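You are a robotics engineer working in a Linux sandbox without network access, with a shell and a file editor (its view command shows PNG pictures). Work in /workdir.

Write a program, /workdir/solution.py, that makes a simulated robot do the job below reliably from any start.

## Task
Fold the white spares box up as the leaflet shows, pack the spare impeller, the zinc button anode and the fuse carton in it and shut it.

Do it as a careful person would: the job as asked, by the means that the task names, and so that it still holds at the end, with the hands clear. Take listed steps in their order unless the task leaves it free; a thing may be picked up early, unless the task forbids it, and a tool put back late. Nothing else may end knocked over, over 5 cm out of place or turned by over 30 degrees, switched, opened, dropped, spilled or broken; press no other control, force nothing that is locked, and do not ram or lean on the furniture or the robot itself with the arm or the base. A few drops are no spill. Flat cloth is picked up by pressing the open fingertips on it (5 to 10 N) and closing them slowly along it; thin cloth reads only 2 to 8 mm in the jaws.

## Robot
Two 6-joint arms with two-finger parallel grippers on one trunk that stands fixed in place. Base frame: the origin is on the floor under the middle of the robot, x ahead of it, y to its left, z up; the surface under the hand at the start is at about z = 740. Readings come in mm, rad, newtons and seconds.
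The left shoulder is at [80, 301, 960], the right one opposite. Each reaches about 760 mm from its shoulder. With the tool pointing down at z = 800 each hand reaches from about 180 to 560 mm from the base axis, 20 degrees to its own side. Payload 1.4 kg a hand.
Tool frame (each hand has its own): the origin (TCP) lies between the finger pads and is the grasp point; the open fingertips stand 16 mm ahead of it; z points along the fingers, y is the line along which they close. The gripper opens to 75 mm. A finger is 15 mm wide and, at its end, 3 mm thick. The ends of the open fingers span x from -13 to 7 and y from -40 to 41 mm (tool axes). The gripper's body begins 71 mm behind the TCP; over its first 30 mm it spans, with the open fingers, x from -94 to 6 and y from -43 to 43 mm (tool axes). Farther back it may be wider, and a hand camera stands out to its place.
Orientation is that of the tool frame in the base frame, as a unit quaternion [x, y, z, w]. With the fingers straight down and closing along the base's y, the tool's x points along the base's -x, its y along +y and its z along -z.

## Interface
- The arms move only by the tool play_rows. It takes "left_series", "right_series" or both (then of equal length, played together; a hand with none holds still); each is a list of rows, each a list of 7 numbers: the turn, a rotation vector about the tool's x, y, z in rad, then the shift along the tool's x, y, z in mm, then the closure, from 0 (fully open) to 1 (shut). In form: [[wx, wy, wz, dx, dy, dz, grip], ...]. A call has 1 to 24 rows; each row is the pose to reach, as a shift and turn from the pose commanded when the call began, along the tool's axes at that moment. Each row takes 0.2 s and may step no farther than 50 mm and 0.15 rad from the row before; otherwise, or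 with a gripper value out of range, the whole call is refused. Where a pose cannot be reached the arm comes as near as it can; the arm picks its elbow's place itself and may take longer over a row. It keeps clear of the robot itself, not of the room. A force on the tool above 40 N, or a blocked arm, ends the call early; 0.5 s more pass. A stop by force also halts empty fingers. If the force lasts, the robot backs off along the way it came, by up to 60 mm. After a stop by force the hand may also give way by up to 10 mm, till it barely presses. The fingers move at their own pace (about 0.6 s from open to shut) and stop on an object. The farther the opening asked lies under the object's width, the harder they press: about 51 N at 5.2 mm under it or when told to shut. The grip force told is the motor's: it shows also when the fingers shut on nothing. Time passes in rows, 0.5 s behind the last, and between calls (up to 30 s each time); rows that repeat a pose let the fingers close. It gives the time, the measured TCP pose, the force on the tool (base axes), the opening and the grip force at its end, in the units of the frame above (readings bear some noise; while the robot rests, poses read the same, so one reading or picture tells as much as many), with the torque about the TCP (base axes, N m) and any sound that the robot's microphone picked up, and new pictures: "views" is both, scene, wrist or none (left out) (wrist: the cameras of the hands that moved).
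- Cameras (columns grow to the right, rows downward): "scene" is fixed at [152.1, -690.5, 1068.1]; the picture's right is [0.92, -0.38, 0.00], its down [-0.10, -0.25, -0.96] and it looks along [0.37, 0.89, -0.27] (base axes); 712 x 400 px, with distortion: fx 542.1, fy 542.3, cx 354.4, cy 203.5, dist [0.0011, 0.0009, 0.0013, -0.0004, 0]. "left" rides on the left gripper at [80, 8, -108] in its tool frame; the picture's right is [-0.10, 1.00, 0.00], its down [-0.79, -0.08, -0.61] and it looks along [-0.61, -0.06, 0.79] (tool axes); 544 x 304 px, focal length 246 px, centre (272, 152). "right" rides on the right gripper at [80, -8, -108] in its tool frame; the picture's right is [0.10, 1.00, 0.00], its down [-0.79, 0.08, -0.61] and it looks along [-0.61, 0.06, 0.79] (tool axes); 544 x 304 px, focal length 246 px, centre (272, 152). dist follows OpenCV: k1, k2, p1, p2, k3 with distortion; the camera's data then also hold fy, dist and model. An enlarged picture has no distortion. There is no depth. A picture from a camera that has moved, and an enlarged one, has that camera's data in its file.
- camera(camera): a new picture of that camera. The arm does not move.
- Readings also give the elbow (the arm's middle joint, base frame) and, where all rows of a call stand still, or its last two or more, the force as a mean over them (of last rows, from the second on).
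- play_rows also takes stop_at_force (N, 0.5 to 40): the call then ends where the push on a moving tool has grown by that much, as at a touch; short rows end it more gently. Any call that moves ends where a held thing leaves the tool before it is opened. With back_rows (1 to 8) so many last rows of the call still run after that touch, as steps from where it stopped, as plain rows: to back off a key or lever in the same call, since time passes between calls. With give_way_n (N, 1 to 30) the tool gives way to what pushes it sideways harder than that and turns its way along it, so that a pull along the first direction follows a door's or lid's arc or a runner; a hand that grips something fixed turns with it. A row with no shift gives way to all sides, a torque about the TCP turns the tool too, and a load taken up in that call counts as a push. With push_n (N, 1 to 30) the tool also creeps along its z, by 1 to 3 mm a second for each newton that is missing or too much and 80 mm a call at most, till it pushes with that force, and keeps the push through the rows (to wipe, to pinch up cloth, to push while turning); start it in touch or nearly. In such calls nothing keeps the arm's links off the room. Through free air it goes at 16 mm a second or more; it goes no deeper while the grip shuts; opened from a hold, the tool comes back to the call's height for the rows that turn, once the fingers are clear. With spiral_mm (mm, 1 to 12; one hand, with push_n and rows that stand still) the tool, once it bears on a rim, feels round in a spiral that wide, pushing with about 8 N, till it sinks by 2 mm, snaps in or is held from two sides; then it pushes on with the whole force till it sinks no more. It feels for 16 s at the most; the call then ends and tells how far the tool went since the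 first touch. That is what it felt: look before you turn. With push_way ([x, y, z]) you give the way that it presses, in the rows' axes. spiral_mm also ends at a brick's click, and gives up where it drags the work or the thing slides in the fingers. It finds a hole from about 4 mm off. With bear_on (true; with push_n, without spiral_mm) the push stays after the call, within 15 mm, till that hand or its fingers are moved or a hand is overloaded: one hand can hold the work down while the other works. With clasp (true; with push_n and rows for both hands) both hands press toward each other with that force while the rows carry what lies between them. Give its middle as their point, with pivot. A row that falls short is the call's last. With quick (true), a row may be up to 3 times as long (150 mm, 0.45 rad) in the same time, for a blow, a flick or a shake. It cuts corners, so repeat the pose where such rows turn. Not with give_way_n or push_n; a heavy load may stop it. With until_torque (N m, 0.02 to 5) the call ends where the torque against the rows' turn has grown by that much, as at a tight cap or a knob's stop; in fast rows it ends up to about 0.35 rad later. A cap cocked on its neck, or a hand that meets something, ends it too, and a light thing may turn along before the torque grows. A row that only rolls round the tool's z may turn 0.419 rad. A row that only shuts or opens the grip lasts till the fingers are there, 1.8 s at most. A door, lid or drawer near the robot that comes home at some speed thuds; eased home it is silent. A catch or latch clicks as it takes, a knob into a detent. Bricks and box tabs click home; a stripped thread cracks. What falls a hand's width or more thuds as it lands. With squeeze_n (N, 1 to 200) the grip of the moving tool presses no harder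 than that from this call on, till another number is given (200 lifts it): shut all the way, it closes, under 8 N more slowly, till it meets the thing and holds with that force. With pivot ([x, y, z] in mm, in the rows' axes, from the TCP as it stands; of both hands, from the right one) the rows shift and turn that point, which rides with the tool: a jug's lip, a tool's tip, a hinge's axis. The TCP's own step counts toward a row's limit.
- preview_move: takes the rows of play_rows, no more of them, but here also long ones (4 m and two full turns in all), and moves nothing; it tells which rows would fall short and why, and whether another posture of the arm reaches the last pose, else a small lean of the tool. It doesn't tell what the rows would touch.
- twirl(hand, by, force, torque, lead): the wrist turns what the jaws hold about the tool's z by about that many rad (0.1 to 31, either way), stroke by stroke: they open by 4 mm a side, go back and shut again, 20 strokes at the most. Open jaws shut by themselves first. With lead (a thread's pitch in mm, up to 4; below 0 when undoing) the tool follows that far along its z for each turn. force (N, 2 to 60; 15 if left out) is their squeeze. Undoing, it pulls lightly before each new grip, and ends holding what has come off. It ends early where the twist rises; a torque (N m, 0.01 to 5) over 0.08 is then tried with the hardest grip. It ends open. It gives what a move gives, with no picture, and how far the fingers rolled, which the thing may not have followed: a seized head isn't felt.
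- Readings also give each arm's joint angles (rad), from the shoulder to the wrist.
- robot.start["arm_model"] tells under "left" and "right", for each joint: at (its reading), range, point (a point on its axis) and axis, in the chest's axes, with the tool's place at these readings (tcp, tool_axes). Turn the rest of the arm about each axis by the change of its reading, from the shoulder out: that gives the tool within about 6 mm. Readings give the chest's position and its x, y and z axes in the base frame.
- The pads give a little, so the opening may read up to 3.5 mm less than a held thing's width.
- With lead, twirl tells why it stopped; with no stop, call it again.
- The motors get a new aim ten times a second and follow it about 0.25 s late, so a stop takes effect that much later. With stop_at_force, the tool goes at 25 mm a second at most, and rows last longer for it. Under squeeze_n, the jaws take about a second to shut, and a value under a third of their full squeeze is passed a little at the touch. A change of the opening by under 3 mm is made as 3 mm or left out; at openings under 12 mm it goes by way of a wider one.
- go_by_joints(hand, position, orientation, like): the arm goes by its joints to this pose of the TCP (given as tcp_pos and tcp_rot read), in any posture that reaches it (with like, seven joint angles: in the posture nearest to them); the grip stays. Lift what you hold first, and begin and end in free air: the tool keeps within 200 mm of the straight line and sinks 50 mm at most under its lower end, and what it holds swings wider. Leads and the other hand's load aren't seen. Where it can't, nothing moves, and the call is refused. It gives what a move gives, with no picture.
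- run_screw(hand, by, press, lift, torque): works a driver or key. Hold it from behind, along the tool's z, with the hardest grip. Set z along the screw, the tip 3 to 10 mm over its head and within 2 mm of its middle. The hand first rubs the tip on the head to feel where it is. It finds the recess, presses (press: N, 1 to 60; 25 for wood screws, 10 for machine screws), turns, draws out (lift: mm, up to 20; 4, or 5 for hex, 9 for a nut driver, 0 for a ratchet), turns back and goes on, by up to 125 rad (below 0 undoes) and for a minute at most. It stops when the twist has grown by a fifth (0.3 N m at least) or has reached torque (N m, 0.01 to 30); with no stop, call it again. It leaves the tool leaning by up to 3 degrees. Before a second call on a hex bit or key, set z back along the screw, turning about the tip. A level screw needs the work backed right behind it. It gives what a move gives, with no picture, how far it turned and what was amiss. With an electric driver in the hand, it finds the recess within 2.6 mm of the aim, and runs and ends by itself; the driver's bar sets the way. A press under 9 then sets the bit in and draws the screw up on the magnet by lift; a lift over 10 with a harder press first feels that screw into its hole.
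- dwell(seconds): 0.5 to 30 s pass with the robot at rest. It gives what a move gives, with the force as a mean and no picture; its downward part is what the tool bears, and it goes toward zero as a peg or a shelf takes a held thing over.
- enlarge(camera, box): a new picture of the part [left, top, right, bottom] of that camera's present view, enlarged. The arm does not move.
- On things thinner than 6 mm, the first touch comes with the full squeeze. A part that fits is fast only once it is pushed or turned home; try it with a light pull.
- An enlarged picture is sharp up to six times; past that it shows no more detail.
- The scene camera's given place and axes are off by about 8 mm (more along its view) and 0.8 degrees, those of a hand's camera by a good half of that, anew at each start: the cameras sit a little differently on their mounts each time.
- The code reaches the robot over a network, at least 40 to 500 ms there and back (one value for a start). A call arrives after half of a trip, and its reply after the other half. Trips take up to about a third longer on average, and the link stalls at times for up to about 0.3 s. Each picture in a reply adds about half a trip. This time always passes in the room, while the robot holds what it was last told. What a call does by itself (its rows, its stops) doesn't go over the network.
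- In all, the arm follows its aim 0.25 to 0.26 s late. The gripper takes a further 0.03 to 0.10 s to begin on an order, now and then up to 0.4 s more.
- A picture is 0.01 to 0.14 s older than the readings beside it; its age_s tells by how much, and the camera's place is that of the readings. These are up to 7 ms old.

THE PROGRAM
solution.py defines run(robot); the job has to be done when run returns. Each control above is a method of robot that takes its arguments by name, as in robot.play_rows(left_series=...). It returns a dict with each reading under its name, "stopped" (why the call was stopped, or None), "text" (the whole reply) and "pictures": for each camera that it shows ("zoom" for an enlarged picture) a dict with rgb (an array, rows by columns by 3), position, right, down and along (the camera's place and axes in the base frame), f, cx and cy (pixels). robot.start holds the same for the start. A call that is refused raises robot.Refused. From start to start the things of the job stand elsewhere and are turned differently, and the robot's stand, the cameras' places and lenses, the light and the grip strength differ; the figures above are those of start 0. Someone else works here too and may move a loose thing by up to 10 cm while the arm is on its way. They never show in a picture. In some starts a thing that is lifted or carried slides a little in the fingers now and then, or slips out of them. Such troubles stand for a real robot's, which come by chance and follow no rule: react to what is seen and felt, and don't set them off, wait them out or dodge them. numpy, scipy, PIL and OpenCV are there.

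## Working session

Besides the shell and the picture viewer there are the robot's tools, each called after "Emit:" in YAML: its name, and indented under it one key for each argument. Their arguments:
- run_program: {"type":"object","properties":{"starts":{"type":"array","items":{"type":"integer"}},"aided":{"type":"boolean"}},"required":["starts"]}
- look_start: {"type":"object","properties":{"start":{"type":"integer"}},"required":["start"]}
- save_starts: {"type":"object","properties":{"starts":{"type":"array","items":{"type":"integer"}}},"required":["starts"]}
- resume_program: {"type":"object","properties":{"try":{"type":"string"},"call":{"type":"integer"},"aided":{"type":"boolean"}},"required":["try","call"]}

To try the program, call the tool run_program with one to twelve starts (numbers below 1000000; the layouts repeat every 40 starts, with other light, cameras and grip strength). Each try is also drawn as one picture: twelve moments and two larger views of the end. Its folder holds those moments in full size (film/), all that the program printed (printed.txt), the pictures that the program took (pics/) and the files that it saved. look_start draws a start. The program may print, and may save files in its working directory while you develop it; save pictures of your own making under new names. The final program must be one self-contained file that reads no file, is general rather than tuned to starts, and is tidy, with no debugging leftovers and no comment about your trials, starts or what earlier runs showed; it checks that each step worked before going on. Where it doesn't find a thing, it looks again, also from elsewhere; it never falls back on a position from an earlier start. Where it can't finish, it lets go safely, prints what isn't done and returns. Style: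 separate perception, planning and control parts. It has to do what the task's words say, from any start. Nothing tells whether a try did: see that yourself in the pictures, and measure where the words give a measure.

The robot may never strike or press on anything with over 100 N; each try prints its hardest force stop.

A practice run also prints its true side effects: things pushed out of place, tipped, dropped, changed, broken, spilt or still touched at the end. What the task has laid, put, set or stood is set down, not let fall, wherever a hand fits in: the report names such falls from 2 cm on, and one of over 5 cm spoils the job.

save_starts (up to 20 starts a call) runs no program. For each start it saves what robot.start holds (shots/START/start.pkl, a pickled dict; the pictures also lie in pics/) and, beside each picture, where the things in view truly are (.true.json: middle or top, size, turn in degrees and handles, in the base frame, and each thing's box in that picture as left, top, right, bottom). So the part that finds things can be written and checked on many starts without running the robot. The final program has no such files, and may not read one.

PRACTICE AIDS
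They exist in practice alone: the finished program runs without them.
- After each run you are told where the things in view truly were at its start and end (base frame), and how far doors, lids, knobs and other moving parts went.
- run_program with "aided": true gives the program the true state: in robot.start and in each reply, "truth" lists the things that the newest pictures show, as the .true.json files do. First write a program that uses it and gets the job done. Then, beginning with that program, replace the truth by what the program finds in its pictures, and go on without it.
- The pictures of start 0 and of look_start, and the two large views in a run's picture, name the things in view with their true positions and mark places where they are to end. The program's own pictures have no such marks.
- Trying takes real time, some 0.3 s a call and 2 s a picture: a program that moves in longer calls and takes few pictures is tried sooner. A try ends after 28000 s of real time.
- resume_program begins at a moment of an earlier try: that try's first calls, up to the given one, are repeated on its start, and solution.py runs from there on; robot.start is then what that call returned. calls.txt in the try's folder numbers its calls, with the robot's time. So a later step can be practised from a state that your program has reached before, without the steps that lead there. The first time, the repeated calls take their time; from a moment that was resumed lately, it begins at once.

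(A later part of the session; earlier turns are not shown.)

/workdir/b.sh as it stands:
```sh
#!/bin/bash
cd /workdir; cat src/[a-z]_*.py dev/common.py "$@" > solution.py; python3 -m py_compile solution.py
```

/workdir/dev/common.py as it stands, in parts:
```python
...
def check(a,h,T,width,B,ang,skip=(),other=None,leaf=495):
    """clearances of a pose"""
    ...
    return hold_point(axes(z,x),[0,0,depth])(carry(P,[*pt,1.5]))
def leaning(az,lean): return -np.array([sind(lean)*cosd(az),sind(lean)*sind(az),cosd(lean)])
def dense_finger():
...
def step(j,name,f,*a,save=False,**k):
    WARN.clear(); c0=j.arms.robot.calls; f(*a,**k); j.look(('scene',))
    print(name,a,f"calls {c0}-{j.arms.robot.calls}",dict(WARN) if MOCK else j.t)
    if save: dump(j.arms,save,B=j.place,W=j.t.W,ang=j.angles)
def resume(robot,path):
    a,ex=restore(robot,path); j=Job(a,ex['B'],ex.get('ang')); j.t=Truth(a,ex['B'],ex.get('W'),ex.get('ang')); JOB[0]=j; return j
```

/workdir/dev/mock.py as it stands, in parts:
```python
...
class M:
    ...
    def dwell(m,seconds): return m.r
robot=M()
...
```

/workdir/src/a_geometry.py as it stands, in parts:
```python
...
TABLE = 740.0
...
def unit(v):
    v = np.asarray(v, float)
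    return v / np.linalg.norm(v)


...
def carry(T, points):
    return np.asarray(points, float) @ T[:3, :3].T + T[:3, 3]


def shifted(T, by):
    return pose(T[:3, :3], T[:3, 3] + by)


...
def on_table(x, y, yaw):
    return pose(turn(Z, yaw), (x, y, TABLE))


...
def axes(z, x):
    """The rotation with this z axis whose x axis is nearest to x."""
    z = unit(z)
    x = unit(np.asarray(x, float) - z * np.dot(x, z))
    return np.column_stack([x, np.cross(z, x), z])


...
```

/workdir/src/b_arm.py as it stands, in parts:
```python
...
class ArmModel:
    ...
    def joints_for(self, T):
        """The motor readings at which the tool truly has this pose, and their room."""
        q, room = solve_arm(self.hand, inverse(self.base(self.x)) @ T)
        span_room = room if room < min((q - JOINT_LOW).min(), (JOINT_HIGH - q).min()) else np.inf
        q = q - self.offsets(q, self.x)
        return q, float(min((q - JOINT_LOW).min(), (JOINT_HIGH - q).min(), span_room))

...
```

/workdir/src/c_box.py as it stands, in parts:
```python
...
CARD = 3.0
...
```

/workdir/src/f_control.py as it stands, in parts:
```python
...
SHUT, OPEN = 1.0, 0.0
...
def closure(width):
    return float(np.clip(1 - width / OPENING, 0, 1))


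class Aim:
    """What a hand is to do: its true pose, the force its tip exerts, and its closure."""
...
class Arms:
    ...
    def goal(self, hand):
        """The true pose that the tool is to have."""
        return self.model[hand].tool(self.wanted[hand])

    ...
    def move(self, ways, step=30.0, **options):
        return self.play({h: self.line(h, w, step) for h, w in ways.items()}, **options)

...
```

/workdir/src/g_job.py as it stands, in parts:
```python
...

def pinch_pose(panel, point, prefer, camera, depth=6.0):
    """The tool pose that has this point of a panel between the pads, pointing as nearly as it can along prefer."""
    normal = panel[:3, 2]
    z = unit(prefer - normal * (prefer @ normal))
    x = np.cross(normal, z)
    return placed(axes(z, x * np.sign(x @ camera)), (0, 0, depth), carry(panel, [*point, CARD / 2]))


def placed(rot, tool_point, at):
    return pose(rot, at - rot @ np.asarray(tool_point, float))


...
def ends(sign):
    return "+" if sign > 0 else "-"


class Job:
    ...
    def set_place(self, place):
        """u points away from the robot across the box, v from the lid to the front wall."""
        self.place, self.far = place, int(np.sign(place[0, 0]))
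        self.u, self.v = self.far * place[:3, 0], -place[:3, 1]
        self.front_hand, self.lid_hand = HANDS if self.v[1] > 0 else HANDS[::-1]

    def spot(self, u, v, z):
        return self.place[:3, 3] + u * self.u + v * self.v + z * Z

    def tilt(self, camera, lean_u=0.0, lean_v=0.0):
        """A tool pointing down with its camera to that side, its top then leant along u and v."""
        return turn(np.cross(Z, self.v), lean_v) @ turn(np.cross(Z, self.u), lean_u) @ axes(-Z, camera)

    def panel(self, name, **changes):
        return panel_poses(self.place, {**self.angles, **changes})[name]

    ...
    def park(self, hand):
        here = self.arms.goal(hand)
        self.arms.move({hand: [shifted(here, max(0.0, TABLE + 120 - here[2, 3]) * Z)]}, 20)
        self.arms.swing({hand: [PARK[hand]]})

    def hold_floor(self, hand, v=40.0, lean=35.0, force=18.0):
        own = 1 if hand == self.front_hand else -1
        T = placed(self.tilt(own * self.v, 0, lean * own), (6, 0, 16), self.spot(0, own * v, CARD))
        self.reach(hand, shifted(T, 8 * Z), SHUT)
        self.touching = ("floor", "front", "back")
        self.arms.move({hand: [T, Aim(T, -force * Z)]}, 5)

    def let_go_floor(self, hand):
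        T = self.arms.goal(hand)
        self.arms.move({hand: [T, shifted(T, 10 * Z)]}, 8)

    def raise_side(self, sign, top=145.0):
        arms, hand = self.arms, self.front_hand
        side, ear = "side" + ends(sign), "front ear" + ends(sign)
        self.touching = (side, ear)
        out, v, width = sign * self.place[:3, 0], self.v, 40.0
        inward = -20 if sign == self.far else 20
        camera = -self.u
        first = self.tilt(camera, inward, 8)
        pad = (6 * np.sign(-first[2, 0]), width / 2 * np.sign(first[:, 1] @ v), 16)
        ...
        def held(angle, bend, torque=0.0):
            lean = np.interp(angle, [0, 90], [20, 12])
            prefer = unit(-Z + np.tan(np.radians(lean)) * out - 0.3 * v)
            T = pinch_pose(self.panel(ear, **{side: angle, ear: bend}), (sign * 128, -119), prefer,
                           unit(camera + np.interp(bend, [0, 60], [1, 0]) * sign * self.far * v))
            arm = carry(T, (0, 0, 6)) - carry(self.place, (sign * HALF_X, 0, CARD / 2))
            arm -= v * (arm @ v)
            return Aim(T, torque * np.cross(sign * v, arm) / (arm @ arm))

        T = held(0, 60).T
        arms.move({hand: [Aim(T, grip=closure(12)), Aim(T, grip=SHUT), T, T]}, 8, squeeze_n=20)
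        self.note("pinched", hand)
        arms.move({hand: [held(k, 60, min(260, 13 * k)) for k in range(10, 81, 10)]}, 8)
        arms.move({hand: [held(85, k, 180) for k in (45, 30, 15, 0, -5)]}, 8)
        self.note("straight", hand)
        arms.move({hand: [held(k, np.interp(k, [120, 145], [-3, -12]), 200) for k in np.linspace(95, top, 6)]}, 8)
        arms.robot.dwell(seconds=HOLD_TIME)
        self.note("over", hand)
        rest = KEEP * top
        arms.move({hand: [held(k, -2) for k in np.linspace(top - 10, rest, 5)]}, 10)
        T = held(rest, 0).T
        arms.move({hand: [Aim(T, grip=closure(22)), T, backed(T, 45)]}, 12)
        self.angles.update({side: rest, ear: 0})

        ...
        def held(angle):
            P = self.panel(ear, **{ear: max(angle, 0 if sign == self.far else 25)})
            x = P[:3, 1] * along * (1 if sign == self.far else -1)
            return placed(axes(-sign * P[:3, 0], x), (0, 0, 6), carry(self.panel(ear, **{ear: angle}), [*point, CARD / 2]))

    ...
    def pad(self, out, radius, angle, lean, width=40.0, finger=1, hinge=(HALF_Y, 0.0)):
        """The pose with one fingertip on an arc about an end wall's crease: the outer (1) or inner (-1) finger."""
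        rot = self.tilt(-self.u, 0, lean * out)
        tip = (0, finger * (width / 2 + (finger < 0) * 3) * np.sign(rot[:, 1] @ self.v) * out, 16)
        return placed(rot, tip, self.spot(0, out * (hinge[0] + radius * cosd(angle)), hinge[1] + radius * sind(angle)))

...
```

Emit:
resume_program:
  try: "022_start35"
  call: 192
  aided: true

```text
start 35: the program ran to its end; ended at 498 s after 24 calls; force stops 0; side effects: spares box is still touched; spares box inner is still touched; picture: runs/023_start35/film.png
truly, at the start (base frame, mm): white spares box middle [354.0, 55.0, 741.0], turned -178.0 degrees; spare impeller middle [314.0, 360.0, 751.0], turned 137.0 degrees; white spares box inside top [354.0, 53.0, 743.0], turned -178.0 degrees; zinc button anode middle [408.0, 293.0, 750.0], turned 128.0 degrees; fuse carton middle [422.0, -425.0, 750.0], turned 141.0 degrees; white spares box right back ear middle [234.0, -52.0, 741.0], turned to 0.0 degrees (shut 90.0, open 0.0); white spares box right lid wing middle [248.0, -153.0, 741.0], turned to 0.0 degrees (shut 90.0, open 0.0); white spares box back wall middle [357.0, -48.0, 741.0], turned to -0.0 degrees (shut 90.0, open 0.0); white spares box lid middle [361.0, -146.0, 741.0], turned to 0.0 degrees (shut 90.0, open 0.0); white spares box right side middle [231.0, 51.0, 741.0], turned to -0.0 degrees (shut 90.0, open 0.0); white spares box inner wall middle [348.0, 217.0, 741.0], turned to -0.0 degrees (shut 90.0, open 0.0); white spares box wall top middle [349.0, 188.0, 741.0], turned to -0.0 degrees (shut 90.0, open 0.0); white spares box front wall middle [350.0, 158.0, 741.0], turned to -0.0 degrees (shut 90.0, open 0.0); white spares box right front ear middle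 [227.0, 153.0, 741.0], turned to -0.0 degrees (shut 90.0, open 0.0); white spares box lid flap middle [364.0, -240.0, 741.0], turned to 0.0 degrees (shut 90.0, open 0.0); white spares box left back ear middle [480.0, -43.0, 741.0], turned to 0.0 degrees (shut 90.0, open 0.0)
truly, at the end (base frame, mm): white spares box middle [360.0, 52.0, 741.0], turned 179.0 degrees; spare impeller middle [314.0, 360.0, 751.0], turned 137.0 degrees; white spares box inside top [360.0, 50.0, 743.0], turned 179.0 degrees; zinc button anode middle [443.0, 370.0, 750.0], turned 125.0 degrees; fuse carton middle [422.0, -425.0, 750.0], turned 141.0 degrees; white spares box inner wall middle [362.0, 123.0, 811.0], turned to 31.3 degrees (shut 90.0, open 0.0); white spares box back wall middle [358.0, -51.0, 742.0], turned to 0.2 degrees (shut 90.0, open 0.0); white spares box wall top middle [362.0, 147.0, 794.0], turned to 47.7 degrees (shut 90.0, open 0.0); white spares box right back ear middle [289.0, -23.0, 771.0], turned to 83.0 degrees (shut 90.0, open 0.0); white spares box front wall middle [362.0, 139.0, 766.0], turned to 68.2 degrees (shut 90.0, open 0.0); white spares box left back ear middle [429.0, -26.0, 771.0], turned to 83.1 degrees (shut 90.0, open 0.0); white spares box right front ear middle [292.0, 129.0, 771.0], turned to 85.9 degrees (shut 90.0, open 0.0); white spares box left front ear middle [432.0, 126.0, 771.0], turned to 86.1 degrees (shut 90.0, open 0.0); white spares box right side middle [261.0, 54.0, 768.0], turned to 83.9 degrees (shut 90.0, open 0.0); white spares box left side middle [459.0, 50.0, 768.0], turned to 84.3 degrees (shut 90.0, open 0.0); white spares box lid middle [357.0, -149.0, 742.0], turned to -0.3 degrees (shut 90.0, open 0.0)
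truly, parts that move: white spares box right back ear turns from 90 (shut) to 0 (open) degrees: 0 at the start, 0 to 83.1 on the way, 83 at the end; white spares box right lid wing turns from 90 (shut) to 0 (open) degrees: 0 at the start, 0 to 0 on the way, 0 at the end; white spares box back wall turns from 90 (shut) to 0 (open) degrees: -0 at the start, -0.4 to 0.2 on the way, 0.2 at the end; white spares box lid turns from 90 (shut) to 0 (open) degrees: 0 at the start, -0.3 to 0.1 on the way, -0.3 at the end; white spares box right side turns from 90 (shut) to 0 (open) degrees: -0 at the start, -0 to 88.2 on the way, 83.9 at the end; white spares box inner wall turns from 90 (shut) to 0 (open) degrees: -0 at the start, -0 to 55.2 on the way, 31.3 at the end; white spares box wall top turns from 90 (shut) to 0 (open) degrees: -0 at the start, -0 to 80.9 on the way, 47.7 at the end; white spares box front wall turns from 90 (shut) to 0 (open) degrees: -0 at the start, -0 to 93.2 on the way, 68.2 at the end
  drag l [-1.8 61.1 61.2] e[-1.6 -4.5  7.2] F[ 0.4  0.5 -9.3] w48.9 [360 38 178.3 t0] top=61
  drag l [-1.6 60.1 58.6] e[-1.4 -4.9 10.7] F[  0.4   0.1 -13.6] w45.9 [361 38 178.2 t0] inner=22 side+=83 side-=83 top=61
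  20 l [-1.  60.8 56. ] e[-0.8  1.5 13.1] F[  0.6  -0.8 -13.9] w48.6 [361 38 178.2 t0] inner=29 side+=84 side-=84 top=60
  35 l [-0.8 58.7 53.4] e[-0.6 -1.9 19.3] F[  0.7  -0.6 -16.9] w42.4 [360 38 178.3 t0] inner=32 side+=86 side-=86 top=61
  50 l [-0.2 58.  52.3] e[ 0.  -4.9 25.5] F[  0.9  -0.7 -19. ] w35.6 [361 38 178.3 t0] f=91 inner=33 side+=86 side-=86 top=62
  65 l [-0.6 61.8 52.3] e[-0.4 -4.4 30.7] F[  1.1  -1.  -21. ] w27.8 [361 38 178.2 t0] f=91 fE+=108 fE-=108 inner=43 side+=86 side-=86
  80 l [-0.9 65.8 52. ] e[-0.7 -4.9 33.4] F[  1.2  -1.  -21.1] w21.3 [360 38 178.2 t0] f=91 fE+=107 fE-=107 inner=53 side+=87 side-=87 top=51
  90 l [-0.2 68.3 54.5] e[-0.1 -5.4 36.5] F[  1.4  -1.1 -19.6] w10.0 [360 38 178.3 t0] f=90 fE+=93 fE-=93 inner=43 side+=87 side-=87 top=61
  squeeze l [-0.1 69.3 55.5] e[ 0.1 -3.8 37.6] F[  1.3  -1.5 -20.4] w0.0 [361 38 178.2 t0] f=91 fE+=93 fE-=93 inner=29 side+=87 side-=87 top=67
clock: 493.3
left_tcp_pos: [361.1, 117.1, 812.7]
left_tcp_rot: [0.046, 0.999, -0.016, 0.012]
left_wrist_force: [-1.4, 2.1, 18.2]
left_mean force: [-1.68, 2.5, 19.33]
left_moment: [0.01, 0.06, 0.03]
left_grip_width: 0.0
left_gripper_force: 12.5
left_joint angles: [0.489, 0.583, 0.0, 1.754, 0.768, 1.552, 0.398]
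left_elbow: [206.0, 222.1, 1180.0]
right_tcp_pos: [346.8, -9.7, 761.2]
right_tcp_rot: [-0.637, 0.681, 0.258, 0.253]
right_wrist_force: [-0.2, 0.3, 19.6]
right_mean force: [-0.24, 0.19, 19.02]
right_moment: [0.05, -0.01, 0.0]
right_grip_width: 0.0
right_gripper_force: 14.6
right_joint angles: [0.634, 0.592, 0.0, 2.14, -0.096, 1.007, -0.723]
right_elbow: [194.9, -201.2, 1178.9]
left joints allow a turn about the tool's z of: [2.618, -1.571]
chest position: [-0.4, -0.1, 959.9]
chest axes: [[1.0, 0.0, 0.0005], [0.0, 1.0, 0.0], [-0.0005, 0.0, 1.0]]
  open l [ 1.8 64.8 33.7] e[ 2.  -8.3 15.7] F[ 0.6  0.5 -8.3] w30.2 [361 38 178.2 t0] f=88 fE+=89 fE-=89 inner=55 side+=88 side-=88 top=81
  out l [ 0.8 73.8 83. ] e[0.9 0.7 5. ] F[ 0.2  0.1 -0.1] w29.7 [361 38 178.2 t0] f=68 fE+=86 fE-=86 inner=31 side+=84 side-=84 top=48
down () calls 193-216 [361 38 178.2 t0] backE+=83 backE-=83 front=68 frontE+=86 frontE-=86 inner=31 side+=84 side-=84 top=48
DUMP down 216
```

```bash
cd /workdir && cat > dev/e8.py <<'E'
def run(robot):
    j=resume(robot,'/workdir/runs/022_start35/up.pkl'); F,L=j.front_hand,j.lid_hand; a=j.arms
    j.touching=('inner','front','top')
    def R(f,t,i,force=5.5,r=40,vo=None):
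        P=j.panel('inner',front=f,top=t,inner=i); c=carry(P,(0,-136.2-r,0)); n=P[:3,2]
        psi=f+t+i; lean=np.interp(psi,[100,180],[25,0]); vi=(c-j.place[:3,3])@j.v+np.interp(psi,[170,190],[3,0])
        w=60 if vo is None else vo-vi
        rot=j.tilt(-j.u,0,lean); tip=(0,-w/2*np.sign(rot[:,1]@j.v),16)
        return Aim(placed(rot,tip,j.spot(0,vi,c[2]-TABLE)),force*n,closure(w))
    def over():
        P=lambda r,k,l,**kw: j.pad(1,r,k,l,width=60,finger=-1,**kw)
        a.move({F:[Aim(P(150,50,25),grip=closure(60)),P(130,35,25),P(100,42,25)]},15,squeeze_n=40)
        a.move({F:[R(k,4,4,2) for k in (55,70,85)]},8); j.note('85',F)
        for k in ((90,14,12),(90,30,13),(86,50,13),(82,68,13),(82,80,13,5.5,40,92),(84,90,13,7,40,85),(90,90,15,7,40,78),(90,90,35,6,38,78),(90,90,55,6,36,78),(90,90,75,6,36,78),(90,90,88,6,36,78)):
            A=R(*k)
            if len(k)>3: A.push=A.push[2]*Z
            a.move({F:[A,A]},5); j.note(k[:3],F)
        T=A.T
        a.move({F:[Aim(T,grip=SHUT)]*4}); j.note('squeeze',F)
        a.move({F:[Aim(T,grip=closure(30))]*4}); j.note('open',F)
        a.move({F:[Aim(shifted(T,60*Z),grip=closure(30))]}); j.note('out',F)
    step(j,'over',over,save='over')
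E
./b.sh dev/e8.py && python3 dev/mock.py 35
```

```text
over () calls 174-190 {}
DUMP over 190
```

Emit:
resume_program:
  try: "022_start35"
  call: 173
  aided: true

```text
start 35: the program ran to its end; ended at 494 s after 33 calls; force stops 0; side effects: spares box is still touched; spares box inner is still touched; picture: runs/024_start35/film.png
truly, at the start (base frame, mm): white spares box middle [354.0, 55.0, 741.0], turned -178.0 degrees; spare impeller middle [314.0, 360.0, 751.0], turned 137.0 degrees; white spares box inside top [354.0, 53.0, 743.0], turned -178.0 degrees; zinc button anode middle [408.0, 293.0, 750.0], turned 128.0 degrees; fuse carton middle [422.0, -425.0, 750.0], turned 141.0 degrees; white spares box right back ear middle [234.0, -52.0, 741.0], turned to 0.0 degrees (shut 90.0, open 0.0); white spares box right lid wing middle [248.0, -153.0, 741.0], turned to 0.0 degrees (shut 90.0, open 0.0); white spares box back wall middle [357.0, -48.0, 741.0], turned to -0.0 degrees (shut 90.0, open 0.0); white spares box lid middle [361.0, -146.0, 741.0], turned to 0.0 degrees (shut 90.0, open 0.0); white spares box right side middle [231.0, 51.0, 741.0], turned to -0.0 degrees (shut 90.0, open 0.0); white spares box inner wall middle [348.0, 217.0, 741.0], turned to -0.0 degrees (shut 90.0, open 0.0); white spares box wall top middle [349.0, 188.0, 741.0], turned to -0.0 degrees (shut 90.0, open 0.0); white spares box front wall middle [350.0, 158.0, 741.0], turned to -0.0 degrees (shut 90.0, open 0.0); white spares box right front ear middle [227.0, 153.0, 741.0], turned to -0.0 degrees (shut 90.0, open 0.0); white spares box lid flap middle [364.0, -240.0, 741.0], turned to 0.0 degrees (shut 90.0, open 0.0); white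 spares box left back ear middle [480.0, -43.0, 741.0], turned to 0.0 degrees (shut 90.0, open 0.0)
truly, at the end (base frame, mm): white spares box middle [360.0, 52.0, 741.0], turned 179.0 degrees; spare impeller middle [314.0, 360.0, 751.0], turned 137.0 degrees; white spares box inside top [360.0, 51.0, 743.0], turned 179.0 degrees; zinc button anode middle [443.0, 370.0, 750.0], turned 125.0 degrees; fuse carton middle [422.0, -425.0, 750.0], turned 141.0 degrees; white spares box inner wall middle [362.0, 130.0, 808.0], turned to 57.7 degrees (shut 90.0, open 0.0); white spares box back wall middle [358.0, -51.0, 741.0], turned to 0.1 degrees (shut 90.0, open 0.0); white spares box wall top middle [362.0, 153.0, 792.0], turned to 29.9 degrees (shut 90.0, open 0.0); white spares box right back ear middle [289.0, -23.0, 771.0], turned to 83.0 degrees (shut 90.0, open 0.0); white spares box front wall middle [362.0, 141.0, 765.0], turned to 63.0 degrees (shut 90.0, open 0.0); white spares box left back ear middle [429.0, -26.0, 771.0], turned to 83.1 degrees (shut 90.0, open 0.0); white spares box left front ear middle [432.0, 127.0, 771.0], turned to 85.2 degrees (shut 90.0, open 0.0); white spares box right front ear middle [291.0, 129.0, 771.0], turned to 84.9 degrees (shut 90.0, open 0.0); white spares box right side middle [261.0, 54.0, 768.0], turned to 83.8 degrees (shut 90.0, open 0.0); white spares box left side middle [459.0, 51.0, 768.0], turned to 84.3 degrees (shut 90.0, open 0.0); white spares box lid middle [357.0, -149.0, 742.0], turned to -0.1 degrees (shut 90.0, open 0.0)
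truly, parts that move: white spares box right back ear turns from 90 (shut) to 0 (open) degrees: 0 at the start, 0 to 83.1 on the way, 83 at the end; white spares box right lid wing turns from 90 (shut) to 0 (open) degrees: 0 at the start, 0 to 0 on the way, 0 at the end; white spares box back wall turns from 90 (shut) to 0 (open) degrees: -0 at the start, -0.4 to 0.1 on the way, 0.1 at the end; white spares box lid turns from 90 (shut) to 0 (open) degrees: 0 at the start, -0.1 to 0.1 on the way, -0.1 at the end; white spares box right side turns from 90 (shut) to 0 (open) degrees: -0 at the start, -0 to 85.1 on the way, 83.8 at the end; white spares box inner wall turns from 90 (shut) to 0 (open) degrees: -0 at the start, -0 to 100.1 on the way, 57.7 at the end; white spares box wall top turns from 90 (shut) to 0 (open) degrees: -0 at the start, -0 to 54.3 on the way, 29.9 at the end; white spares box front wall turns from 90 (shut) to 0 (open) degrees: -0 at the start, -0 to 93.3 on the way, 63 at the end
  85 l [ -0.3 106.2  90.3] e[-0.1 -4.7  2. ] F[ 0.4 -0.8  0.2] w59.9 [360 38 178.3 t0] f=88 fE+=89 fE-=89 top=3
  (90, 14, 12) l [-0.6 81.8 87.6] e[-0.4 -8.2  0.3] F[-0.3 -2.7 -2. ] w59.7 [360 38 178.2 t0] f=93 fE+=106 fE-=108 inner=11 top=13
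  (90, 30, 13) l [-0.2 71.5 83.8] e[ 0.  -7.5  0.8] F[-0.2 -2.3 -3.7] w59.7 [360 38 178.3 t0] f=93 fE+=108 fE-=108 inner=13 top=26
  (86, 50, 13) l [-0.  64.7 76.8] e[ 0.2 -9.8  1. ] F[ 0.  -0.9 -4.7] w59.9 [360 38 178.3 t0] f=93 fE+=108 fE-=108 inner=13 top=41
  (82, 68, 13) l [-0.5 60.9 69.1] e[ -0.3 -12.3   1.4] F[ 0.2  0.8 -5.1] w60.2 [360 38 178.3 t0] f=93 fE+=106 fE-=105 inner=14 top=52
  (82, 80, 13) l [-0.3 58.8 65.3] e[-0.1 -7.3  5. ] F[ 0.1  1.3 -8. ] w52.1 [361 38 178.3 t0] f=92 fE+=106 fE-=106 inner=20 top=54
  (84, 90, 13) l [ 0.3 56.6 57.3] e[ 0.5 -4.   5.8] F[  0.3   0.4 -10.2] w49.1 [361 38 178.3 t0] f=92 fE+=104 fE-=104 inner=44 side+=82 top=45
  (90, 90, 15) l [ 0.3 54.6 55. ] e[0.5 0.2 9.5] F[  0.4  -0.6 -12.7] w45.9 [360 38 178.3 t0] f=92 fE+=104 fE-=104 inner=47 side+=83 top=46
  (90, 90, 35) l [ 0.3 55.8 52.4] e[ 0.4 -2.2 18.5] F[  0.6  -0.7 -16.8] w41.0 [361 38 178.3 t0] f=92 fE+=103 fE-=103 inner=54 side+=83 side-=83 top=43
  (90, 90, 55) l [ 0.5 60.3 51.5] e[ 0.7 -2.8 25.7] F[  0.9  -1.2 -19.4] w31.1 [360 38 178.2 t0] f=91 fE+=102 fE-=102 inner=65 side+=84 side-=84 top=37
  (90, 90, 75) l [ 0.6 65.8 51.4] e[ 0.8 -2.8 31.3] F[  1.   -1.4 -20. ] w21.3 [361 38 178.3 t0] f=91 fE+=99 fE-=99 inner=81 side+=84 side-=84 top=29
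  (90, 90, 88) l [ 1.  70.5 51.6] e[ 1.1 -2.1 33. ] F[  1.1  -1.6 -19.1] w12.7 [360 38 178.3 t0] f=91 fE+=93 fE-=93 inner=89 side+=85 side-=85 top=40
  squeeze l [ 0.6 71.2 52.2] e[ 0.8 -1.5 33.6] F[  1.1  -1.6 -19.3] w9.7 [361 38 178.2 t0] f=91 fE+=92 fE-=92 inner=100 side+=85 side-=85 top=40
  open l [ 0.6 70.8 50.8] e[ 0.8 -1.8 32.2] F[  1.1  -1.5 -18.7] w29.4 [360 38 178.2 t0] f=81 fE+=88 fE-=88 inner=77 side+=85 side-=85 top=38
  out l [ 1.2 73.6 81.9] e[1.4 1.  3.4] F[ 0.4 -0.1 -0.7] w29.4 [360 38 178.3 t0] f=63 fE+=85 fE-=85 inner=58 side+=84 side-=84 top=30
over () calls 174-206 [360 38 178.3 t0] backE+=83 backE-=83 front=63 frontE+=85 frontE-=85 inner=58 side+=84 side-=84 top=30
DUMP over 206
```

```bash
cd /workdir && python3 - <<'E'
s=open('src/g_job.py').read()
s=s.replace("def raise_side(self, sign, top=145.0):","def raise_side(self, sign, top=154.0):")
s=s.replace("held(k, np.interp(k, [120, 145], [-3, -12]), 200) for k in np.linspace(95, top, 6)","held(k, np.interp(k, [110, 155], [-3, -25]), np.interp(k, [130, 150], [180, 280]))\n                          for k in np.linspace(95, top, 7)")
s=s.replace("arms.move({hand: [held(k, -2) for k in np.linspace(top - 10, rest, 5)]}, 10)","arms.move({hand: [held(k, np.interp(k, [110, 155], [0, -25])) for k in np.linspace(top - 10, rest, 5)]}, 10)")
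s=s.replace("held(85, k, 180) for k in (45, 30, 15, 0, -5)","held(85, k, 130) for k in (45, 30, 15, 0, -5)")
open('src/g_job.py','w').write(s)
E
cat > dev/e6.py <<'E'
def front(j):
    F,L=j.front_hand,j.lid_hand; a=j.arms
    j.touching=('inner','front','top')
    step(j,'pry',j.pry,F,1,111.5,7,270)
    def up():
        a.move({F:[Aim(j.pad(1,r,k,l),-2*j.v) for r,k,l in((100,45,18),(95,55,20),(92,65,20),(92,75,20),(92,88,20))]},6); j.note('88',F)
        a.robot.dwell(seconds=10)
        a.move({F:[j.pad(1,95,k,20) for k in(75,60,48)]+[shifted(j.pad(1,95,45,20),50*Z)]},10)
    step(j,'up',up,save='up')
def run(robot):
    j=resume(robot,'/workdir/runs/007_start35/cal.pkl'); F,L=j.front_hand,j.lid_hand
    step(j,'hold',j.hold_floor,L,35,35,22)
    step(j,'side',j.raise_side,j.far)
    step(j,'side',j.raise_side,-j.far,save='sides')
    j.let_go_floor(L)
    step(j,'hold',j.hold_floor,L,105)
    step(j,'ear',j.fold_ear,'front',j.far)
    step(j,'ear',j.fold_ear,'front',-j.far,save='fears')
    j.let_go_floor(L); j.park(L)
    step(j,'hold',j.hold_floor,F,115)
    step(j,'ear',j.fold_ear,'back',j.far)
    step(j,'ear',j.fold_ear,'back',-j.far,save='ears')
    j.let_go_floor(F); j.park(F)
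    step(j,'hold',j.hold_floor,L,58,41)
    front(j)
E
./b.sh dev/e6.py && python3 dev/mock.py 35
```

```text
hold ('right', 35, 35, 22) calls 48-52 {}
side (-1,) calls 52-67 {}
side (1,) calls 67-83 {'table': (-8, 'l', 78), 'ftab': (2, 'l', 81), 'inner': (-1, 'l', 81)}
DUMP sides 83
hold ('right', 105) calls 84-88 {}
ear ('front', -1) calls 88-96 {}
ear ('front', 1) calls 96-103 {'hands': (-5, 'l', 101)}
DUMP fears 103
hold ('left', 115) calls 107-111 {}
ear ('back', -1) calls 111-118 {}
ear ('back', 1) calls 118-125 {'hands': (1, 'r', 123)}
DUMP ears 125
hold ('right', 58, 41) calls 129-133 {}
pry ('left', 1, 111.5, 7, 270) calls 133-138 {}
up () calls 138-141 {}
DUMP up 141
```

```bash
cd /workdir && cat > /tmp/t.py <<'E'
def run(robot):
    j=resume(robot,'/workdir/runs/007_start35/cal.pkl'); F,L=j.front_hand,j.lid_hand; a=j.arms
    j.hold_floor(L,35,35,22); v=j.v
    for sign in (j.far,-j.far):
        side, ear = "side" + ends(sign), "front ear" + ends(sign); out=sign*j.place[:3,0]
        for bend in(-20,-25,-32):
          for c in(-.4,-.3,-.2,-.1,0,.1,.2):
            ang={side:155,ear:bend}
            T=pinch_pose(j.panel(ear,**ang),(sign*128,-119),unit(-Z+.2*out+c*v),unit(-j.u+sign*j.far*v))
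            o=check(a,F,T,3,j.place,ang,(ear,),a.goal(L),540)
            print(sign==j.far,bend,c,{k:round(x) for k,x in o.items() if x<25})
E
./b.sh /tmp/t.py && python3 dev/mock.py 35
```

```text
True -20 -0.4 {'table': 16, 'front': 19, 'top': 23, 'inner': 20}
True -20 -0.3 {'table': 20, 'front': 20, 'top': 23, 'inner': 21}
True -20 -0.2 {'room': 14, 'front': 20, 'top': 24, 'inner': 23}
True -20 -0.1 {'room': 7, 'beam': 19, 'table': 22, 'floor': 22, 'front': 19, 'top': 21, 'inner': 22}
True -20 0 {'room': 4, 'beam': 12, 'table': 16, 'floor': 13, 'front': 13, 'top': 19, 'inner': 20}
True -20 0.1 {'room': 4, 'beam': 6, 'table': 8, 'floor': 5, 'front': 7, 'top': 18, 'inner': 18, 'side-': 21, 'hands': 22}
True -20 0.2 {'room': 9, 'beam': 4, 'table': -1, 'ftab': 21, 'floor': -1, 'front': 2, 'top': 16, 'inner': 18, 'side-': 16, 'hands': 15}
True -25 -0.4 {'front': 23}
True -25 -0.3 {'front': 23}
True -25 -0.2 {'front': 23}
True -25 -0.1 {'room': 16, 'front': 23}
True -25 0 {'room': 18, 'table': 21, 'floor': 22, 'front': 18, 'top': 25}
True -25 0.1 {'room': 12, 'beam': 17, 'table': 14, 'floor': 11, 'front': 11, 'top': 23, 'inner': 24, 'side-': 24, 'hands': 25}
True -25 0.2 {'room': 11, 'beam': 10, 'table': 5, 'floor': 2, 'front': 6, 'top': 20, 'inner': 22, 'side-': 20, 'hands': 22}
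True -32 -0.4 {}
True -32 -0.3 {}
True -32 -0.2 {}
True -32 -0.1 {}
True -32 0 {}
True -32 0.1 {'room': 11, 'table': 24, 'front': 21}
True -32 0.2 {'room': 16, 'table': 16, 'floor': 15, 'front': 13, 'side-': 24, 'hands': 23}
False -20 -0.4 {'table': 25, 'front': 19, 'top': 24, 'inner': 22}
False -20 -0.3 {'front': 20, 'top': 24, 'inner': 22}
False -20 -0.2 {'room': 9, 'table': 25, 'front': 20, 'top': 23, 'inner': 23}
False -20 -0.1 {'room': 10, 'front': 20, 'top': 23, 'inner': 23}
False -20 0 {'room': 10, 'table': 25, 'front': 19, 'top': 24, 'inner': 22}
False -20 0.1 {'room': 10, 'table': 23, 'front': 19, 'top': 21, 'inner': 20}
False -20 0.2 {'room': 1, 'table': 21, 'front': 18, 'top': 18, 'inner': 18}
False -25 -0.4 {'front': 23}
False -25 -0.3 {'front': 23}
False -25 -0.2 {'front': 23}
False -25 -0.1 {'room': -2, 'front': 23}
False -25 0 {'room': -1, 'front': 22}
False -25 0.1 {'room': -1, 'front': 22}
False -25 0.2 {'room': 0, 'front': 22}
False -32 -0.4 {}
False -32 -0.3 {}
False -32 -0.2 {}
False -32 -0.1 {}
False -32 0 {}
False -32 0.1 {'room': -18}
False -32 0.2 {'room': -16}
```

```bash
cd /workdir && cat > /tmp/t.py <<'E'
def run(robot):
    j=resume(robot,'/workdir/runs/007_start35/cal.pkl'); F,L=j.front_hand,j.lid_hand; a=j.arms
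    j.hold_floor(L,35,35,22); v=j.v
    for sign in (j.far,-j.far):
        side, ear = "side" + ends(sign), "front ear" + ends(sign); out=sign*j.place[:3,0]
        for k in np.linspace(95,154,7):
            bend=np.interp(k,[110,155],[-3,-25]); c=-.3
            ang={side:k,ear:bend}
            T=pinch_pose(j.panel(ear,**ang),(sign*128,-119),unit(-Z+.2*out+c*v),unit(-j.u+sign*j.far*v))
            o=check(a,F,T,3,j.place,ang,(ear,),a.goal(L),540)
            M=np.column_stack([j.u,j.v,Z])
            print(sign==j.far,k,bend,T[:3,0]@M,T[:3,2]@M,np.degrees(a.model[F].joints_for(T)[0]).round(),{k:round(x) for k,x in o.items() if x<25})
E
./b.sh /tmp/t.py && python3 dev/mock.py 35
```

```text
True 95.0 -3.0 [ 0.1  1.  -0.3] [ 0.1 -0.3 -1. ] [-19.  35. 106.  28. -13.  76.] {'front': 21, 'top': 23, 'side-': 21}
True 104.83333333333333 -3.0 [ 0.1  1.  -0.3] [ 0.2 -0.3 -0.9] [-21.  29. 119.  11. -10.  75.] {'front': 20, 'top': 22, 'side-': 21, 'hands': 24}
True 114.66666666666667 -5.281481481481483 [ 0.2  0.9 -0.2] [ 0.4 -0.3 -0.9] [-22.  25. 131.  -6.  -7.  77.] {'front': 20, 'top': 21, 'inner': 25, 'side-': 21}
True 124.5 -10.088888888888889 [ 0.3  0.9 -0.2] [ 0.5 -0.4 -0.8] [-22.  24. 141. -22.  -7.  84.] {'front': 20, 'top': 22, 'side-': 23}
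True 134.33333333333334 -14.8962962962963 [ 0.5  0.9 -0.2] [ 0.5 -0.4 -0.7] [-21.  26. 148. -40. -11.  92.] {'front': 21, 'top': 23}
True 144.16666666666669 -19.703703703703713 [ 0.6  0.8 -0.1] [ 0.6 -0.5 -0.6] [-18.  31. 154. -54. -18. 101.] {'front': 22}
True 154.0 -24.51111111111111 [-0.8 -0.6  0. ] [ 0.5 -0.6 -0.6] [  1.  38. 140. -42. -38. -55.] {'front': 23}
False 95.0 -3.0 [ 0.1 -1.   0.3] [-0.1 -0.3 -1. ] [ -13.   12.  152.   15.  -16. -104.] {'room': 24, 'front': 21, 'top': 23}
False 104.83333333333333 -3.0 [ 0.1 -1.   0.3] [-0.2 -0.3 -0.9] [ -11.   20.  142.   27.  -19. -102.] {'front': 21, 'top': 22}
False 114.66666666666667 -5.281481481481483 [ 0.2 -0.9  0.2] [-0.4 -0.3 -0.9] [  -9.   27.  134.   37.  -21. -102.] {'front': 20, 'top': 21, 'inner': 25}
False 124.5 -10.088888888888889 [ 0.3 -0.9  0.2] [-0.5 -0.4 -0.8] [  -7.   33.  129.   45.  -24. -105.] {'room': 23, 'front': 20, 'top': 22}
False 134.33333333333334 -14.8962962962963 [ 0.5 -0.9  0.2] [-0.5 -0.4 -0.7] [  -4.   38.  125.   51.  -29. -108.] {'room': 17, 'front': 21, 'top': 24}
False 144.16666666666669 -19.703703703703713 [ 0.6 -0.8  0.1] [-0.6 -0.5 -0.6] [  -2.   42.  124.   53.  -34. -113.] {'room': 9, 'front': 22}
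False 154.0 -24.51111111111111 [-0.8  0.6 -0. ] [-0.5 -0.6 -0.6] [ -9.  49. 108.  57. -46.  50.] {'front': 23}
```

```bash
cd /workdir && python3 - <<'E'
s=open('src/g_job.py').read()
s=s.replace('''def pinch_pose(panel, point, prefer, camera, depth=6.0):''','''def pinch_pose(panel, point, prefer, face, depth=6.0):''')
s=s.replace('''    x = np.cross(normal, z)
    return placed(axes(z, x * np.sign(x @ camera)), (0, 0, depth)''','''    return placed(axes(z, face * np.cross(normal, z)), (0, 0, depth)''')
s=s.replace('''(sign * 128, -119), prefer,
                           unit(camera + np.interp(bend, [0, 60], [1, 0]) * sign * self.far * v))''','''(sign * 128, -119), prefer, self.far)''')
open('src/g_job.py','w').write(s)
s=open('dev/common.py').read()
a=s.index("def pinch_pose"); b=s.index("def leaning")
open('dev/common.py','w').write(s[:a]+s[b:])
E
cat > /tmp/t.py <<'E'
def run(robot):
    j=resume(robot,'/workdir/runs/007_start35/cal.pkl'); F,L=j.front_hand,j.lid_hand; a=j.arms
    for x0,y0 in((354,41),(330,0),(365,0)):
      j.set_place(on_table(x0,y0,180))
      j.hold_floor(L,35,35,22); v=j.v
      for sign in (j.far,-j.far):
        side, ear = "side" + ends(sign), "front ear" + ends(sign); out=sign*j.place[:3,0]
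        for c in(-.5,-.3,-.1):
            k=154; bend=-25
            ang={side:k,ear:bend}
            T=pinch_pose(j.panel(ear,**ang),(sign*128,-119),unit(-Z+.2*out+c*v),j.far)
            o=check(a,F,T,3,j.place,ang,(ear,),a.goal(L),540)
            M=np.column_stack([j.u,j.v,Z])
            print(x0,sign==j.far,c,T[:3,0]@M,T[:3,2]@M,np.degrees(a.model[F].joints_for(T)[0]).round(),{k:round(x) for k,x in o.items() if x<20})
E
./b.sh /tmp/t.py && python3 dev/mock.py 35
```

```text
354 True -0.5 [ 0.8  0.6 -0.1] [ 0.4 -0.7 -0.6] [ -8.  34. 150. -48. -40. 122.] {'room': -6}
354 True -0.3 [ 0.8  0.6 -0. ] [ 0.5 -0.6 -0.6] [-13.  35. 154. -59. -30. 115.] {'room': 5}
354 True -0.1 [0.7 0.7 0.1] [ 0.6 -0.5 -0.6] [-20.  39. 157. -70. -15. 109.] {'room': 15}
354 False -0.5 [ 0.8 -0.6  0.1] [-0.4 -0.7 -0.6] [   3.   41.  131.   45.  -43. -121.] {'room': -5}
354 False -0.3 [ 0.8 -0.6  0. ] [-0.5 -0.6 -0.6] [   1.   43.  125.   53.  -39. -119.] {'room': -2}
354 False -0.1 [ 0.7 -0.7 -0.1] [-0.6 -0.5 -0.6] [  -3.   47.  116.   63.  -33. -118.] {'room': 0}
330 True -0.5 [ 0.8  0.6 -0.1] [ 0.4 -0.7 -0.6] [-19.  35. 154. -58. -32. 112.] {'room': 10}
330 True -0.3 [ 0.8  0.6 -0. ] [ 0.5 -0.6 -0.6] [-24.  36. 157. -66. -22. 107.] {'room': 19}
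330 True -0.1 [0.7 0.7 0.1] [ 0.6 -0.5 -0.6] [-31.  39. 158. -73.  -6. 102.] {}
330 False -0.5 [ 0.8 -0.6  0.1] [-0.4 -0.7 -0.6] [  -8.   37.  139.   31.  -49. -134.] {'room': -27, 'beam': 19}
330 False -0.3 [ 0.8 -0.6  0. ] [-0.5 -0.6 -0.6] [  -9.   39.  132.   42.  -45. -130.] {'room': -20}
330 False -0.1 [ 0.7 -0.7 -0.1] [-0.6 -0.5 -0.6] [ -12.   43.  123.   55.  -39. -126.] {'room': -14}
365 True -0.5 [ 0.8  0.6 -0.1] [ 0.4 -0.7 -0.6] [-16.  36. 146. -50. -34. 114.] {'room': 7}
365 True -0.3 [ 0.8  0.6 -0. ] [ 0.5 -0.6 -0.6] [-21.  37. 149. -59. -24. 109.] {'room': 15}
365 True -0.1 [0.7 0.7 0.1] [ 0.6 -0.5 -0.6] [-27.  39. 151. -66.  -9. 104.] {}
365 False -0.5 [ 0.8 -0.6  0.1] [-0.4 -0.7 -0.6] [  -7.   40.  130.   38.  -49. -132.] {'room': -25}
365 False -0.3 [ 0.8 -0.6  0. ] [-0.5 -0.6 -0.6] [  -8.   43.  123.   49.  -44. -128.] {'room': -18}
365 False -0.1 [ 0.7 -0.7 -0.1] [-0.6 -0.5 -0.6] [ -10.   47.  113.   62.  -38. -125.] {'room': -12}
```

```bash
cd /workdir && python3 - <<'E'
s=open('src/g_job.py').read()
old=s[s.index("            T = pinch_pose(self.panel(ear, **{side: angle, ear: bend})"):s.index("            arm = carry(T, (0, 0, 6))")]
new='''            rot = pinch_pose(self.panel(ear, **{side: angle, ear: max(bend, -13)}), (0, 0), prefer, self.far)[:3, :3]
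            T = placed(rot, (0, 0, 6), carry(self.panel(ear, **{side: angle, ear: bend}), (sign * 128, -119, CARD / 2)))
'''
s=s.replace(old,new)
open('src/g_job.py','w').write(s)
E
sed -i 's/step(j,.hold.,j.hold_floor,L,105)/step(j,"hold",j.hold_floor,L,115)/' dev/e6.py; ./b.sh dev/e6.py && python3 dev/mock.py 35
```

```text
hold ('right', 35, 35, 22) calls 48-52 {}
side (-1,) calls 52-65 {'room': (3, 'l', 62)}
side (1,) calls 65-79 {}
DUMP sides 79
hold ('right', 115) calls 80-84 {}
ear ('front', -1) calls 84-92 {}
ear ('front', 1) calls 92-99 {'hands': (3, 'l', 97)}
DUMP fears 99
hold ('left', 115) calls 103-107 {}
ear ('back', -1) calls 107-114 {}
ear ('back', 1) calls 114-121 {'hands': (1, 'r', 119)}
DUMP ears 121
hold ('right', 58, 41) calls 125-129 {}
pry ('left', 1, 111.5, 7, 270) calls 129-134 {}
up () calls 134-137 {}
DUMP up 137
```

Emit:
resume_program:
  try: "007_start35"
  call: 47
  aided: true

```text
start 35: the program ran to its end; ended at 459 s after 119 calls; force stops 0; side effects: spares box is still touched; picture: runs/025_start35/film.png
truly, at the start (base frame, mm): white spares box middle [354.0, 55.0, 741.0], turned -178.0 degrees; spare impeller middle [314.0, 360.0, 751.0], turned 137.0 degrees; white spares box inside top [354.0, 53.0, 743.0], turned -178.0 degrees; zinc button anode middle [408.0, 293.0, 750.0], turned 128.0 degrees; fuse carton middle [422.0, -425.0, 750.0], turned 141.0 degrees; white spares box right back ear middle [234.0, -52.0, 741.0], turned to 0.0 degrees (shut 90.0, open 0.0); white spares box right lid wing middle [248.0, -153.0, 741.0], turned to 0.0 degrees (shut 90.0, open 0.0); white spares box back wall middle [357.0, -48.0, 741.0], turned to -0.0 degrees (shut 90.0, open 0.0); white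 spares box lid middle [361.0, -146.0, 741.0], turned to 0.0 degrees (shut 90.0, open 0.0); white spares box right side middle [231.0, 51.0, 741.0], turned to -0.0 degrees (shut 90.0, open 0.0); white spares box inner wall middle [348.0, 217.0, 741.0], turned to -0.0 degrees (shut 90.0, open 0.0); white spares box wall top middle [349.0, 188.0, 741.0], turned to -0.0 degrees (shut 90.0, open 0.0); white spares box front wall middle [350.0, 158.0, 741.0], turned to -0.0 degrees (shut 90.0, open 0.0); white spares box right front ear middle [227.0, 153.0, 741.0], turned to -0.0 degrees (shut 90.0, open 0.0); white spares box lid flap middle [364.0, -240.0, 741.0], turned to 0.0 degrees (shut 90.0, open 0.0); white spares box left back ear middle [480.0, -43.0, 741.0], turned to 0.0 degrees (shut 90.0, open 0.0)
truly, at the end (base frame, mm): white spares box middle [357.0, 54.0, 741.0], turned -180.0 degrees; spare impeller middle [314.0, 360.0, 751.0], turned 137.0 degrees; white spares box inside top [357.0, 52.0, 743.0], turned -180.0 degrees; zinc button anode middle [443.0, 370.0, 750.0], turned 125.0 degrees; fuse carton middle [422.0, -425.0, 750.0], turned 141.0 degrees; white spares box back wall middle [357.0, -49.0, 741.0], turned to 0.1 degrees (shut 90.0, open 0.0); white spares box right back ear middle [286.0, -23.0, 772.0], turned to 82.9 degrees (shut 90.0, open 0.0); white spares box left back ear middle [428.0, -23.0, 771.0], turned to 83.2 degrees (shut 90.0, open 0.0); white spares box inner wall middle [357.0, 188.0, 805.0], turned to 1.4 degrees (shut 90.0, open 0.0); white spares box wall top middle [357.0, 169.0, 783.0], turned to 1.4 degrees (shut 90.0, open 0.0); white spares box right side middle [257.0, 54.0, 768.0], turned to 82.3 degrees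 (shut 90.0, open 0.0); white spares box left side middle [457.0, 54.0, 768.0], turned to 82.6 degrees (shut 90.0, open 0.0); white spares box front wall middle [357.0, 149.0, 761.0], turned to 46.6 degrees (shut 90.0, open 0.0); white spares box lid middle [357.0, -148.0, 742.0], turned to -0.1 degrees (shut 90.0, open 0.0); white spares box right front ear middle [286.0, 130.0, 772.0], turned to 83.4 degrees (shut 90.0, open 0.0); white spares box left front ear middle [428.0, 131.0, 772.0], turned to 83.2 degrees (shut 90.0, open 0.0)
truly, parts that move: white spares box right back ear turns from 90 (shut) to 0 (open) degrees: 0 at the start, -14.8 to 139.2 on the way, 82.9 at the end; white spares box right lid wing turns from 90 (shut) to 0 (open) degrees: 0 at the start, 0 to 0 on the way, 0 at the end; white spares box back wall turns from 90 (shut) to 0 (open) degrees: -0 at the start, -0.9 to 1.1 on the way, 0.1 at the end; white spares box lid turns from 90 (shut) to 0 (open) degrees: 0 at the start, -0.2 to 0.3 on the way, -0.1 at the end; white spares box right side turns from 90 (shut) to 0 (open) degrees: -0 at the start, -0 to 141.7 on the way, 82.3 at the end; white spares box inner wall turns from 90 (shut) to 0 (open) degrees: -0 at the start, -0 to 11.1 on the way, 1.4 at the end; white spares box wall top turns from 90 (shut) to 0 (open) degrees: -0 at the start, -0 to 12.2 on the way, 1.4 at the end; white spares box front wall turns from 90 (shut) to 0 (open) degrees: -0 at the start, -0.1 to 83.4 on the way, 46.6 at the end
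ight l [-95.  116.7  23.3] e[7.3 0.5 0.5] F[2.5 1.4 4.7] w2.7 [356 40 179.8 t1] fE+=-4 side+=83
  over l [-76.6 113.6  18.8] e[ 6.5  4.6 -8.9] F[ 7.  -0.6  0.2] w4.3 [357 40 179.6 t0] bE+=-15 fE+=-9 side+=142
side (1,) calls 70-88 [357 40 179.5 t0] backE+=-2 backE-=-7 frontE+=-1 frontE-=1 side+=84 side-=85
DUMP sides 88
hold ('right', 115) calls 89-94 [357 40 179.5 t0] backE+=-2 backE-=-7 frontE+=-1 frontE-=1? side+=84 side-=85?
  pinched l [ 78.  110.7  31.7] e[-0.1  1.  -1.1] F[-0.3  0.1  0. ] w2.4 [357 40 179.5 t0] fE-=30
  over l [73.2 41.6 33.3] e[ 1.1  0.5 -0. ] F[0.1 0.2 0.6] w2.4 [357 40 179.5 t0] fE-=140
ear ('front', -1) calls 94-105 [357 40 179.6 t0] backE+=-2 backE-=-7 frontE+=-1? frontE-=83 side+=84? side-=85
  pinched l [-78.1 108.3  33.3] e[ 0.6 -1.4  0.4] F[-0.   0.1  0.5] w2.4 [357 40 179.5 t0] fE+=30
  over l [-72.4  41.2  34.2] e[0.3 0.  0.7] F[ 0.2  0.1 -0.8] w2.4 [357 40 179.5 t0] fE+=140
ear ('front', 1) calls 105-115 [357 40 179.4 t0] backE+=-2 backE-=-7 frontE+=83 frontE-=83? side+=84 side-=85?
DUMP fears 115
hold ('left', 115) calls 119-124 [357 40 179.5 t0] backE+=-2 backE-=-7 frontE+=83 frontE-=83 side+=84 side-=85
  pinched r [  80.  -108.5   32.3] e[ 2.   1.2 -0.5] F[-0.1  0.1  0.2] w2.4 [357 40 179.5 t1] bE-=30
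  over r [ 75.4 -41.5  32. ] e[ 3.3 -0.4 -1.2] F[-0.2  0.2  0.7] w2.4 [357 40 179.5 t0] bE-=140
ear ('back', -1) calls 124-134 [357 40 179.4 t0] backE+=-2 backE-=83 frontE+=83 frontE-=83 side+=84 side-=84
  pinched r [ -76.3 -110.2   31.9] e[ 2.6 -0.5 -1.1] F[-0.6  0.   0.6] w2.4 [357 40 179.4 t0] bE+=30
  over r [-70.5 -39.1  32.3] e[ 2.4  2.1 -1.4] F[-0.1 -0.4  0.3] w2.4 [357 40 179.4 t0] bE+=139
ear ('back', 1) calls 134-144 [357 40 179.4 t0] backE+=83 backE-=83 frontE+=83 frontE-=83 side+=84 side-=84
DUMP ears 144
hold ('right', 58, 41) calls 148-153 [357 40 179.4 t0] backE+=83 backE-=83 frontE+=83 frontE-=83 side+=84 side-=84
  pressed l [ -1.5 163.8   3.1] e[-1.3 -2.4  0.3] F[ 0.2 -7.  -2.9] w40.8 [357 40 179.5 t0] 
  lifted l [ -1.3 138.5  74. ] e[-1.1 -0.5  3.6] F[ 0.5 -3.9  0.9] w40.2 [357 40 179.3 t0] f=29 inner=11 top=12
pry ('left', 1, 111.5, 7, 270) calls 153-161 [357 40 179.3 t0] backE+=83 backE-=83 front=29 frontE+=83 frontE-=83 inner=11 side+=84 side-=84 top=12
  88 l [ -1.2  62.1 100.5] e[-1.1  1.2  1.7] F[ 0.1 -2.8 -0.6] w40.2 [357 40 179.3 t0] f=82 fE+=88 inner=6 top=7
up () calls 161-166 [357 40 179.3 t0] backE+=83 backE-=83 front=47 frontE+=83 frontE-=83? inner=1 side+=82 side-=83 top=1
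DUMP up 166
```

```bash
cd /workdir; cat > dev/e8.py <<'E'
def run(robot):
    j=resume(robot,'/workdir/runs/025_start35/up.pkl'); F,L=j.front_hand,j.lid_hand; a=j.arms
    j.touching=('inner','front','top')
    def R(f,t,i,down=0,inward=0,r=40,vo=None):
        P=j.panel('inner',front=f,top=t,inner=i); c=carry(P,(0,-136.2-r,0)); n=P[:3,2]
        psi=f+t+i; lean=np.interp(psi,[100,180],[25,5]); vi=(c-j.place[:3,3])@j.v+np.interp(psi,[170,190],[3,0])
        w=60 if vo is None else vo-vi
        rot=j.tilt(-j.u,0,lean); tip=(0,-w/2*np.sign(rot[:,1]@j.v),16)
        return Aim(placed(rot,tip,j.spot(0,vi,c[2]-TABLE)),-down*Z-inward*j.v,closure(w))
    def over():
        P=lambda r,k,l,**kw: j.pad(1,r,k,l,width=60,finger=-1,**kw)
        a.move({F:[Aim(P(150,45,25),grip=closure(60)),P(130,30,25),P(100,38,25)]},15,squeeze_n=40)
        a.move({F:[R(k,4,4) for k in (50,70,85)]},8); j.note('85',F)
        for k in ((90,14,12,2,1.5),(90,30,13,4,1),(86,50,13,5,0),(78,68,13,5.5,-1),(76,80,13,5.5,-1.5),(80,87,13,6,-1.5,40,92),(86,90,13,6,-.5,40,83),(90,90,18,6,0,40,78),(90,90,35,5,0,38,78),(90,90,55,4,0,36,78),(90,90,75,2,0,36,78),(90,90,88,0,0,36,78)):
            A=R(*k)
            a.move({F:[A,A]},5); j.note(k[:3],F)
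        T=A.T
        a.move({F:[Aim(T,grip=SHUT)]*4}); j.note('squeeze',F)
        a.move({F:[Aim(T,grip=closure(30))]*4}); j.note('open',F)
        a.move({F:[Aim(shifted(T,60*Z),grip=closure(30))]}); j.note('out',F)
    step(j,'over',over,save='over')
E
./b.sh dev/e8.py && python3 dev/mock.py 35
```

```text
over () calls 167-184 {}
DUMP over 184
```

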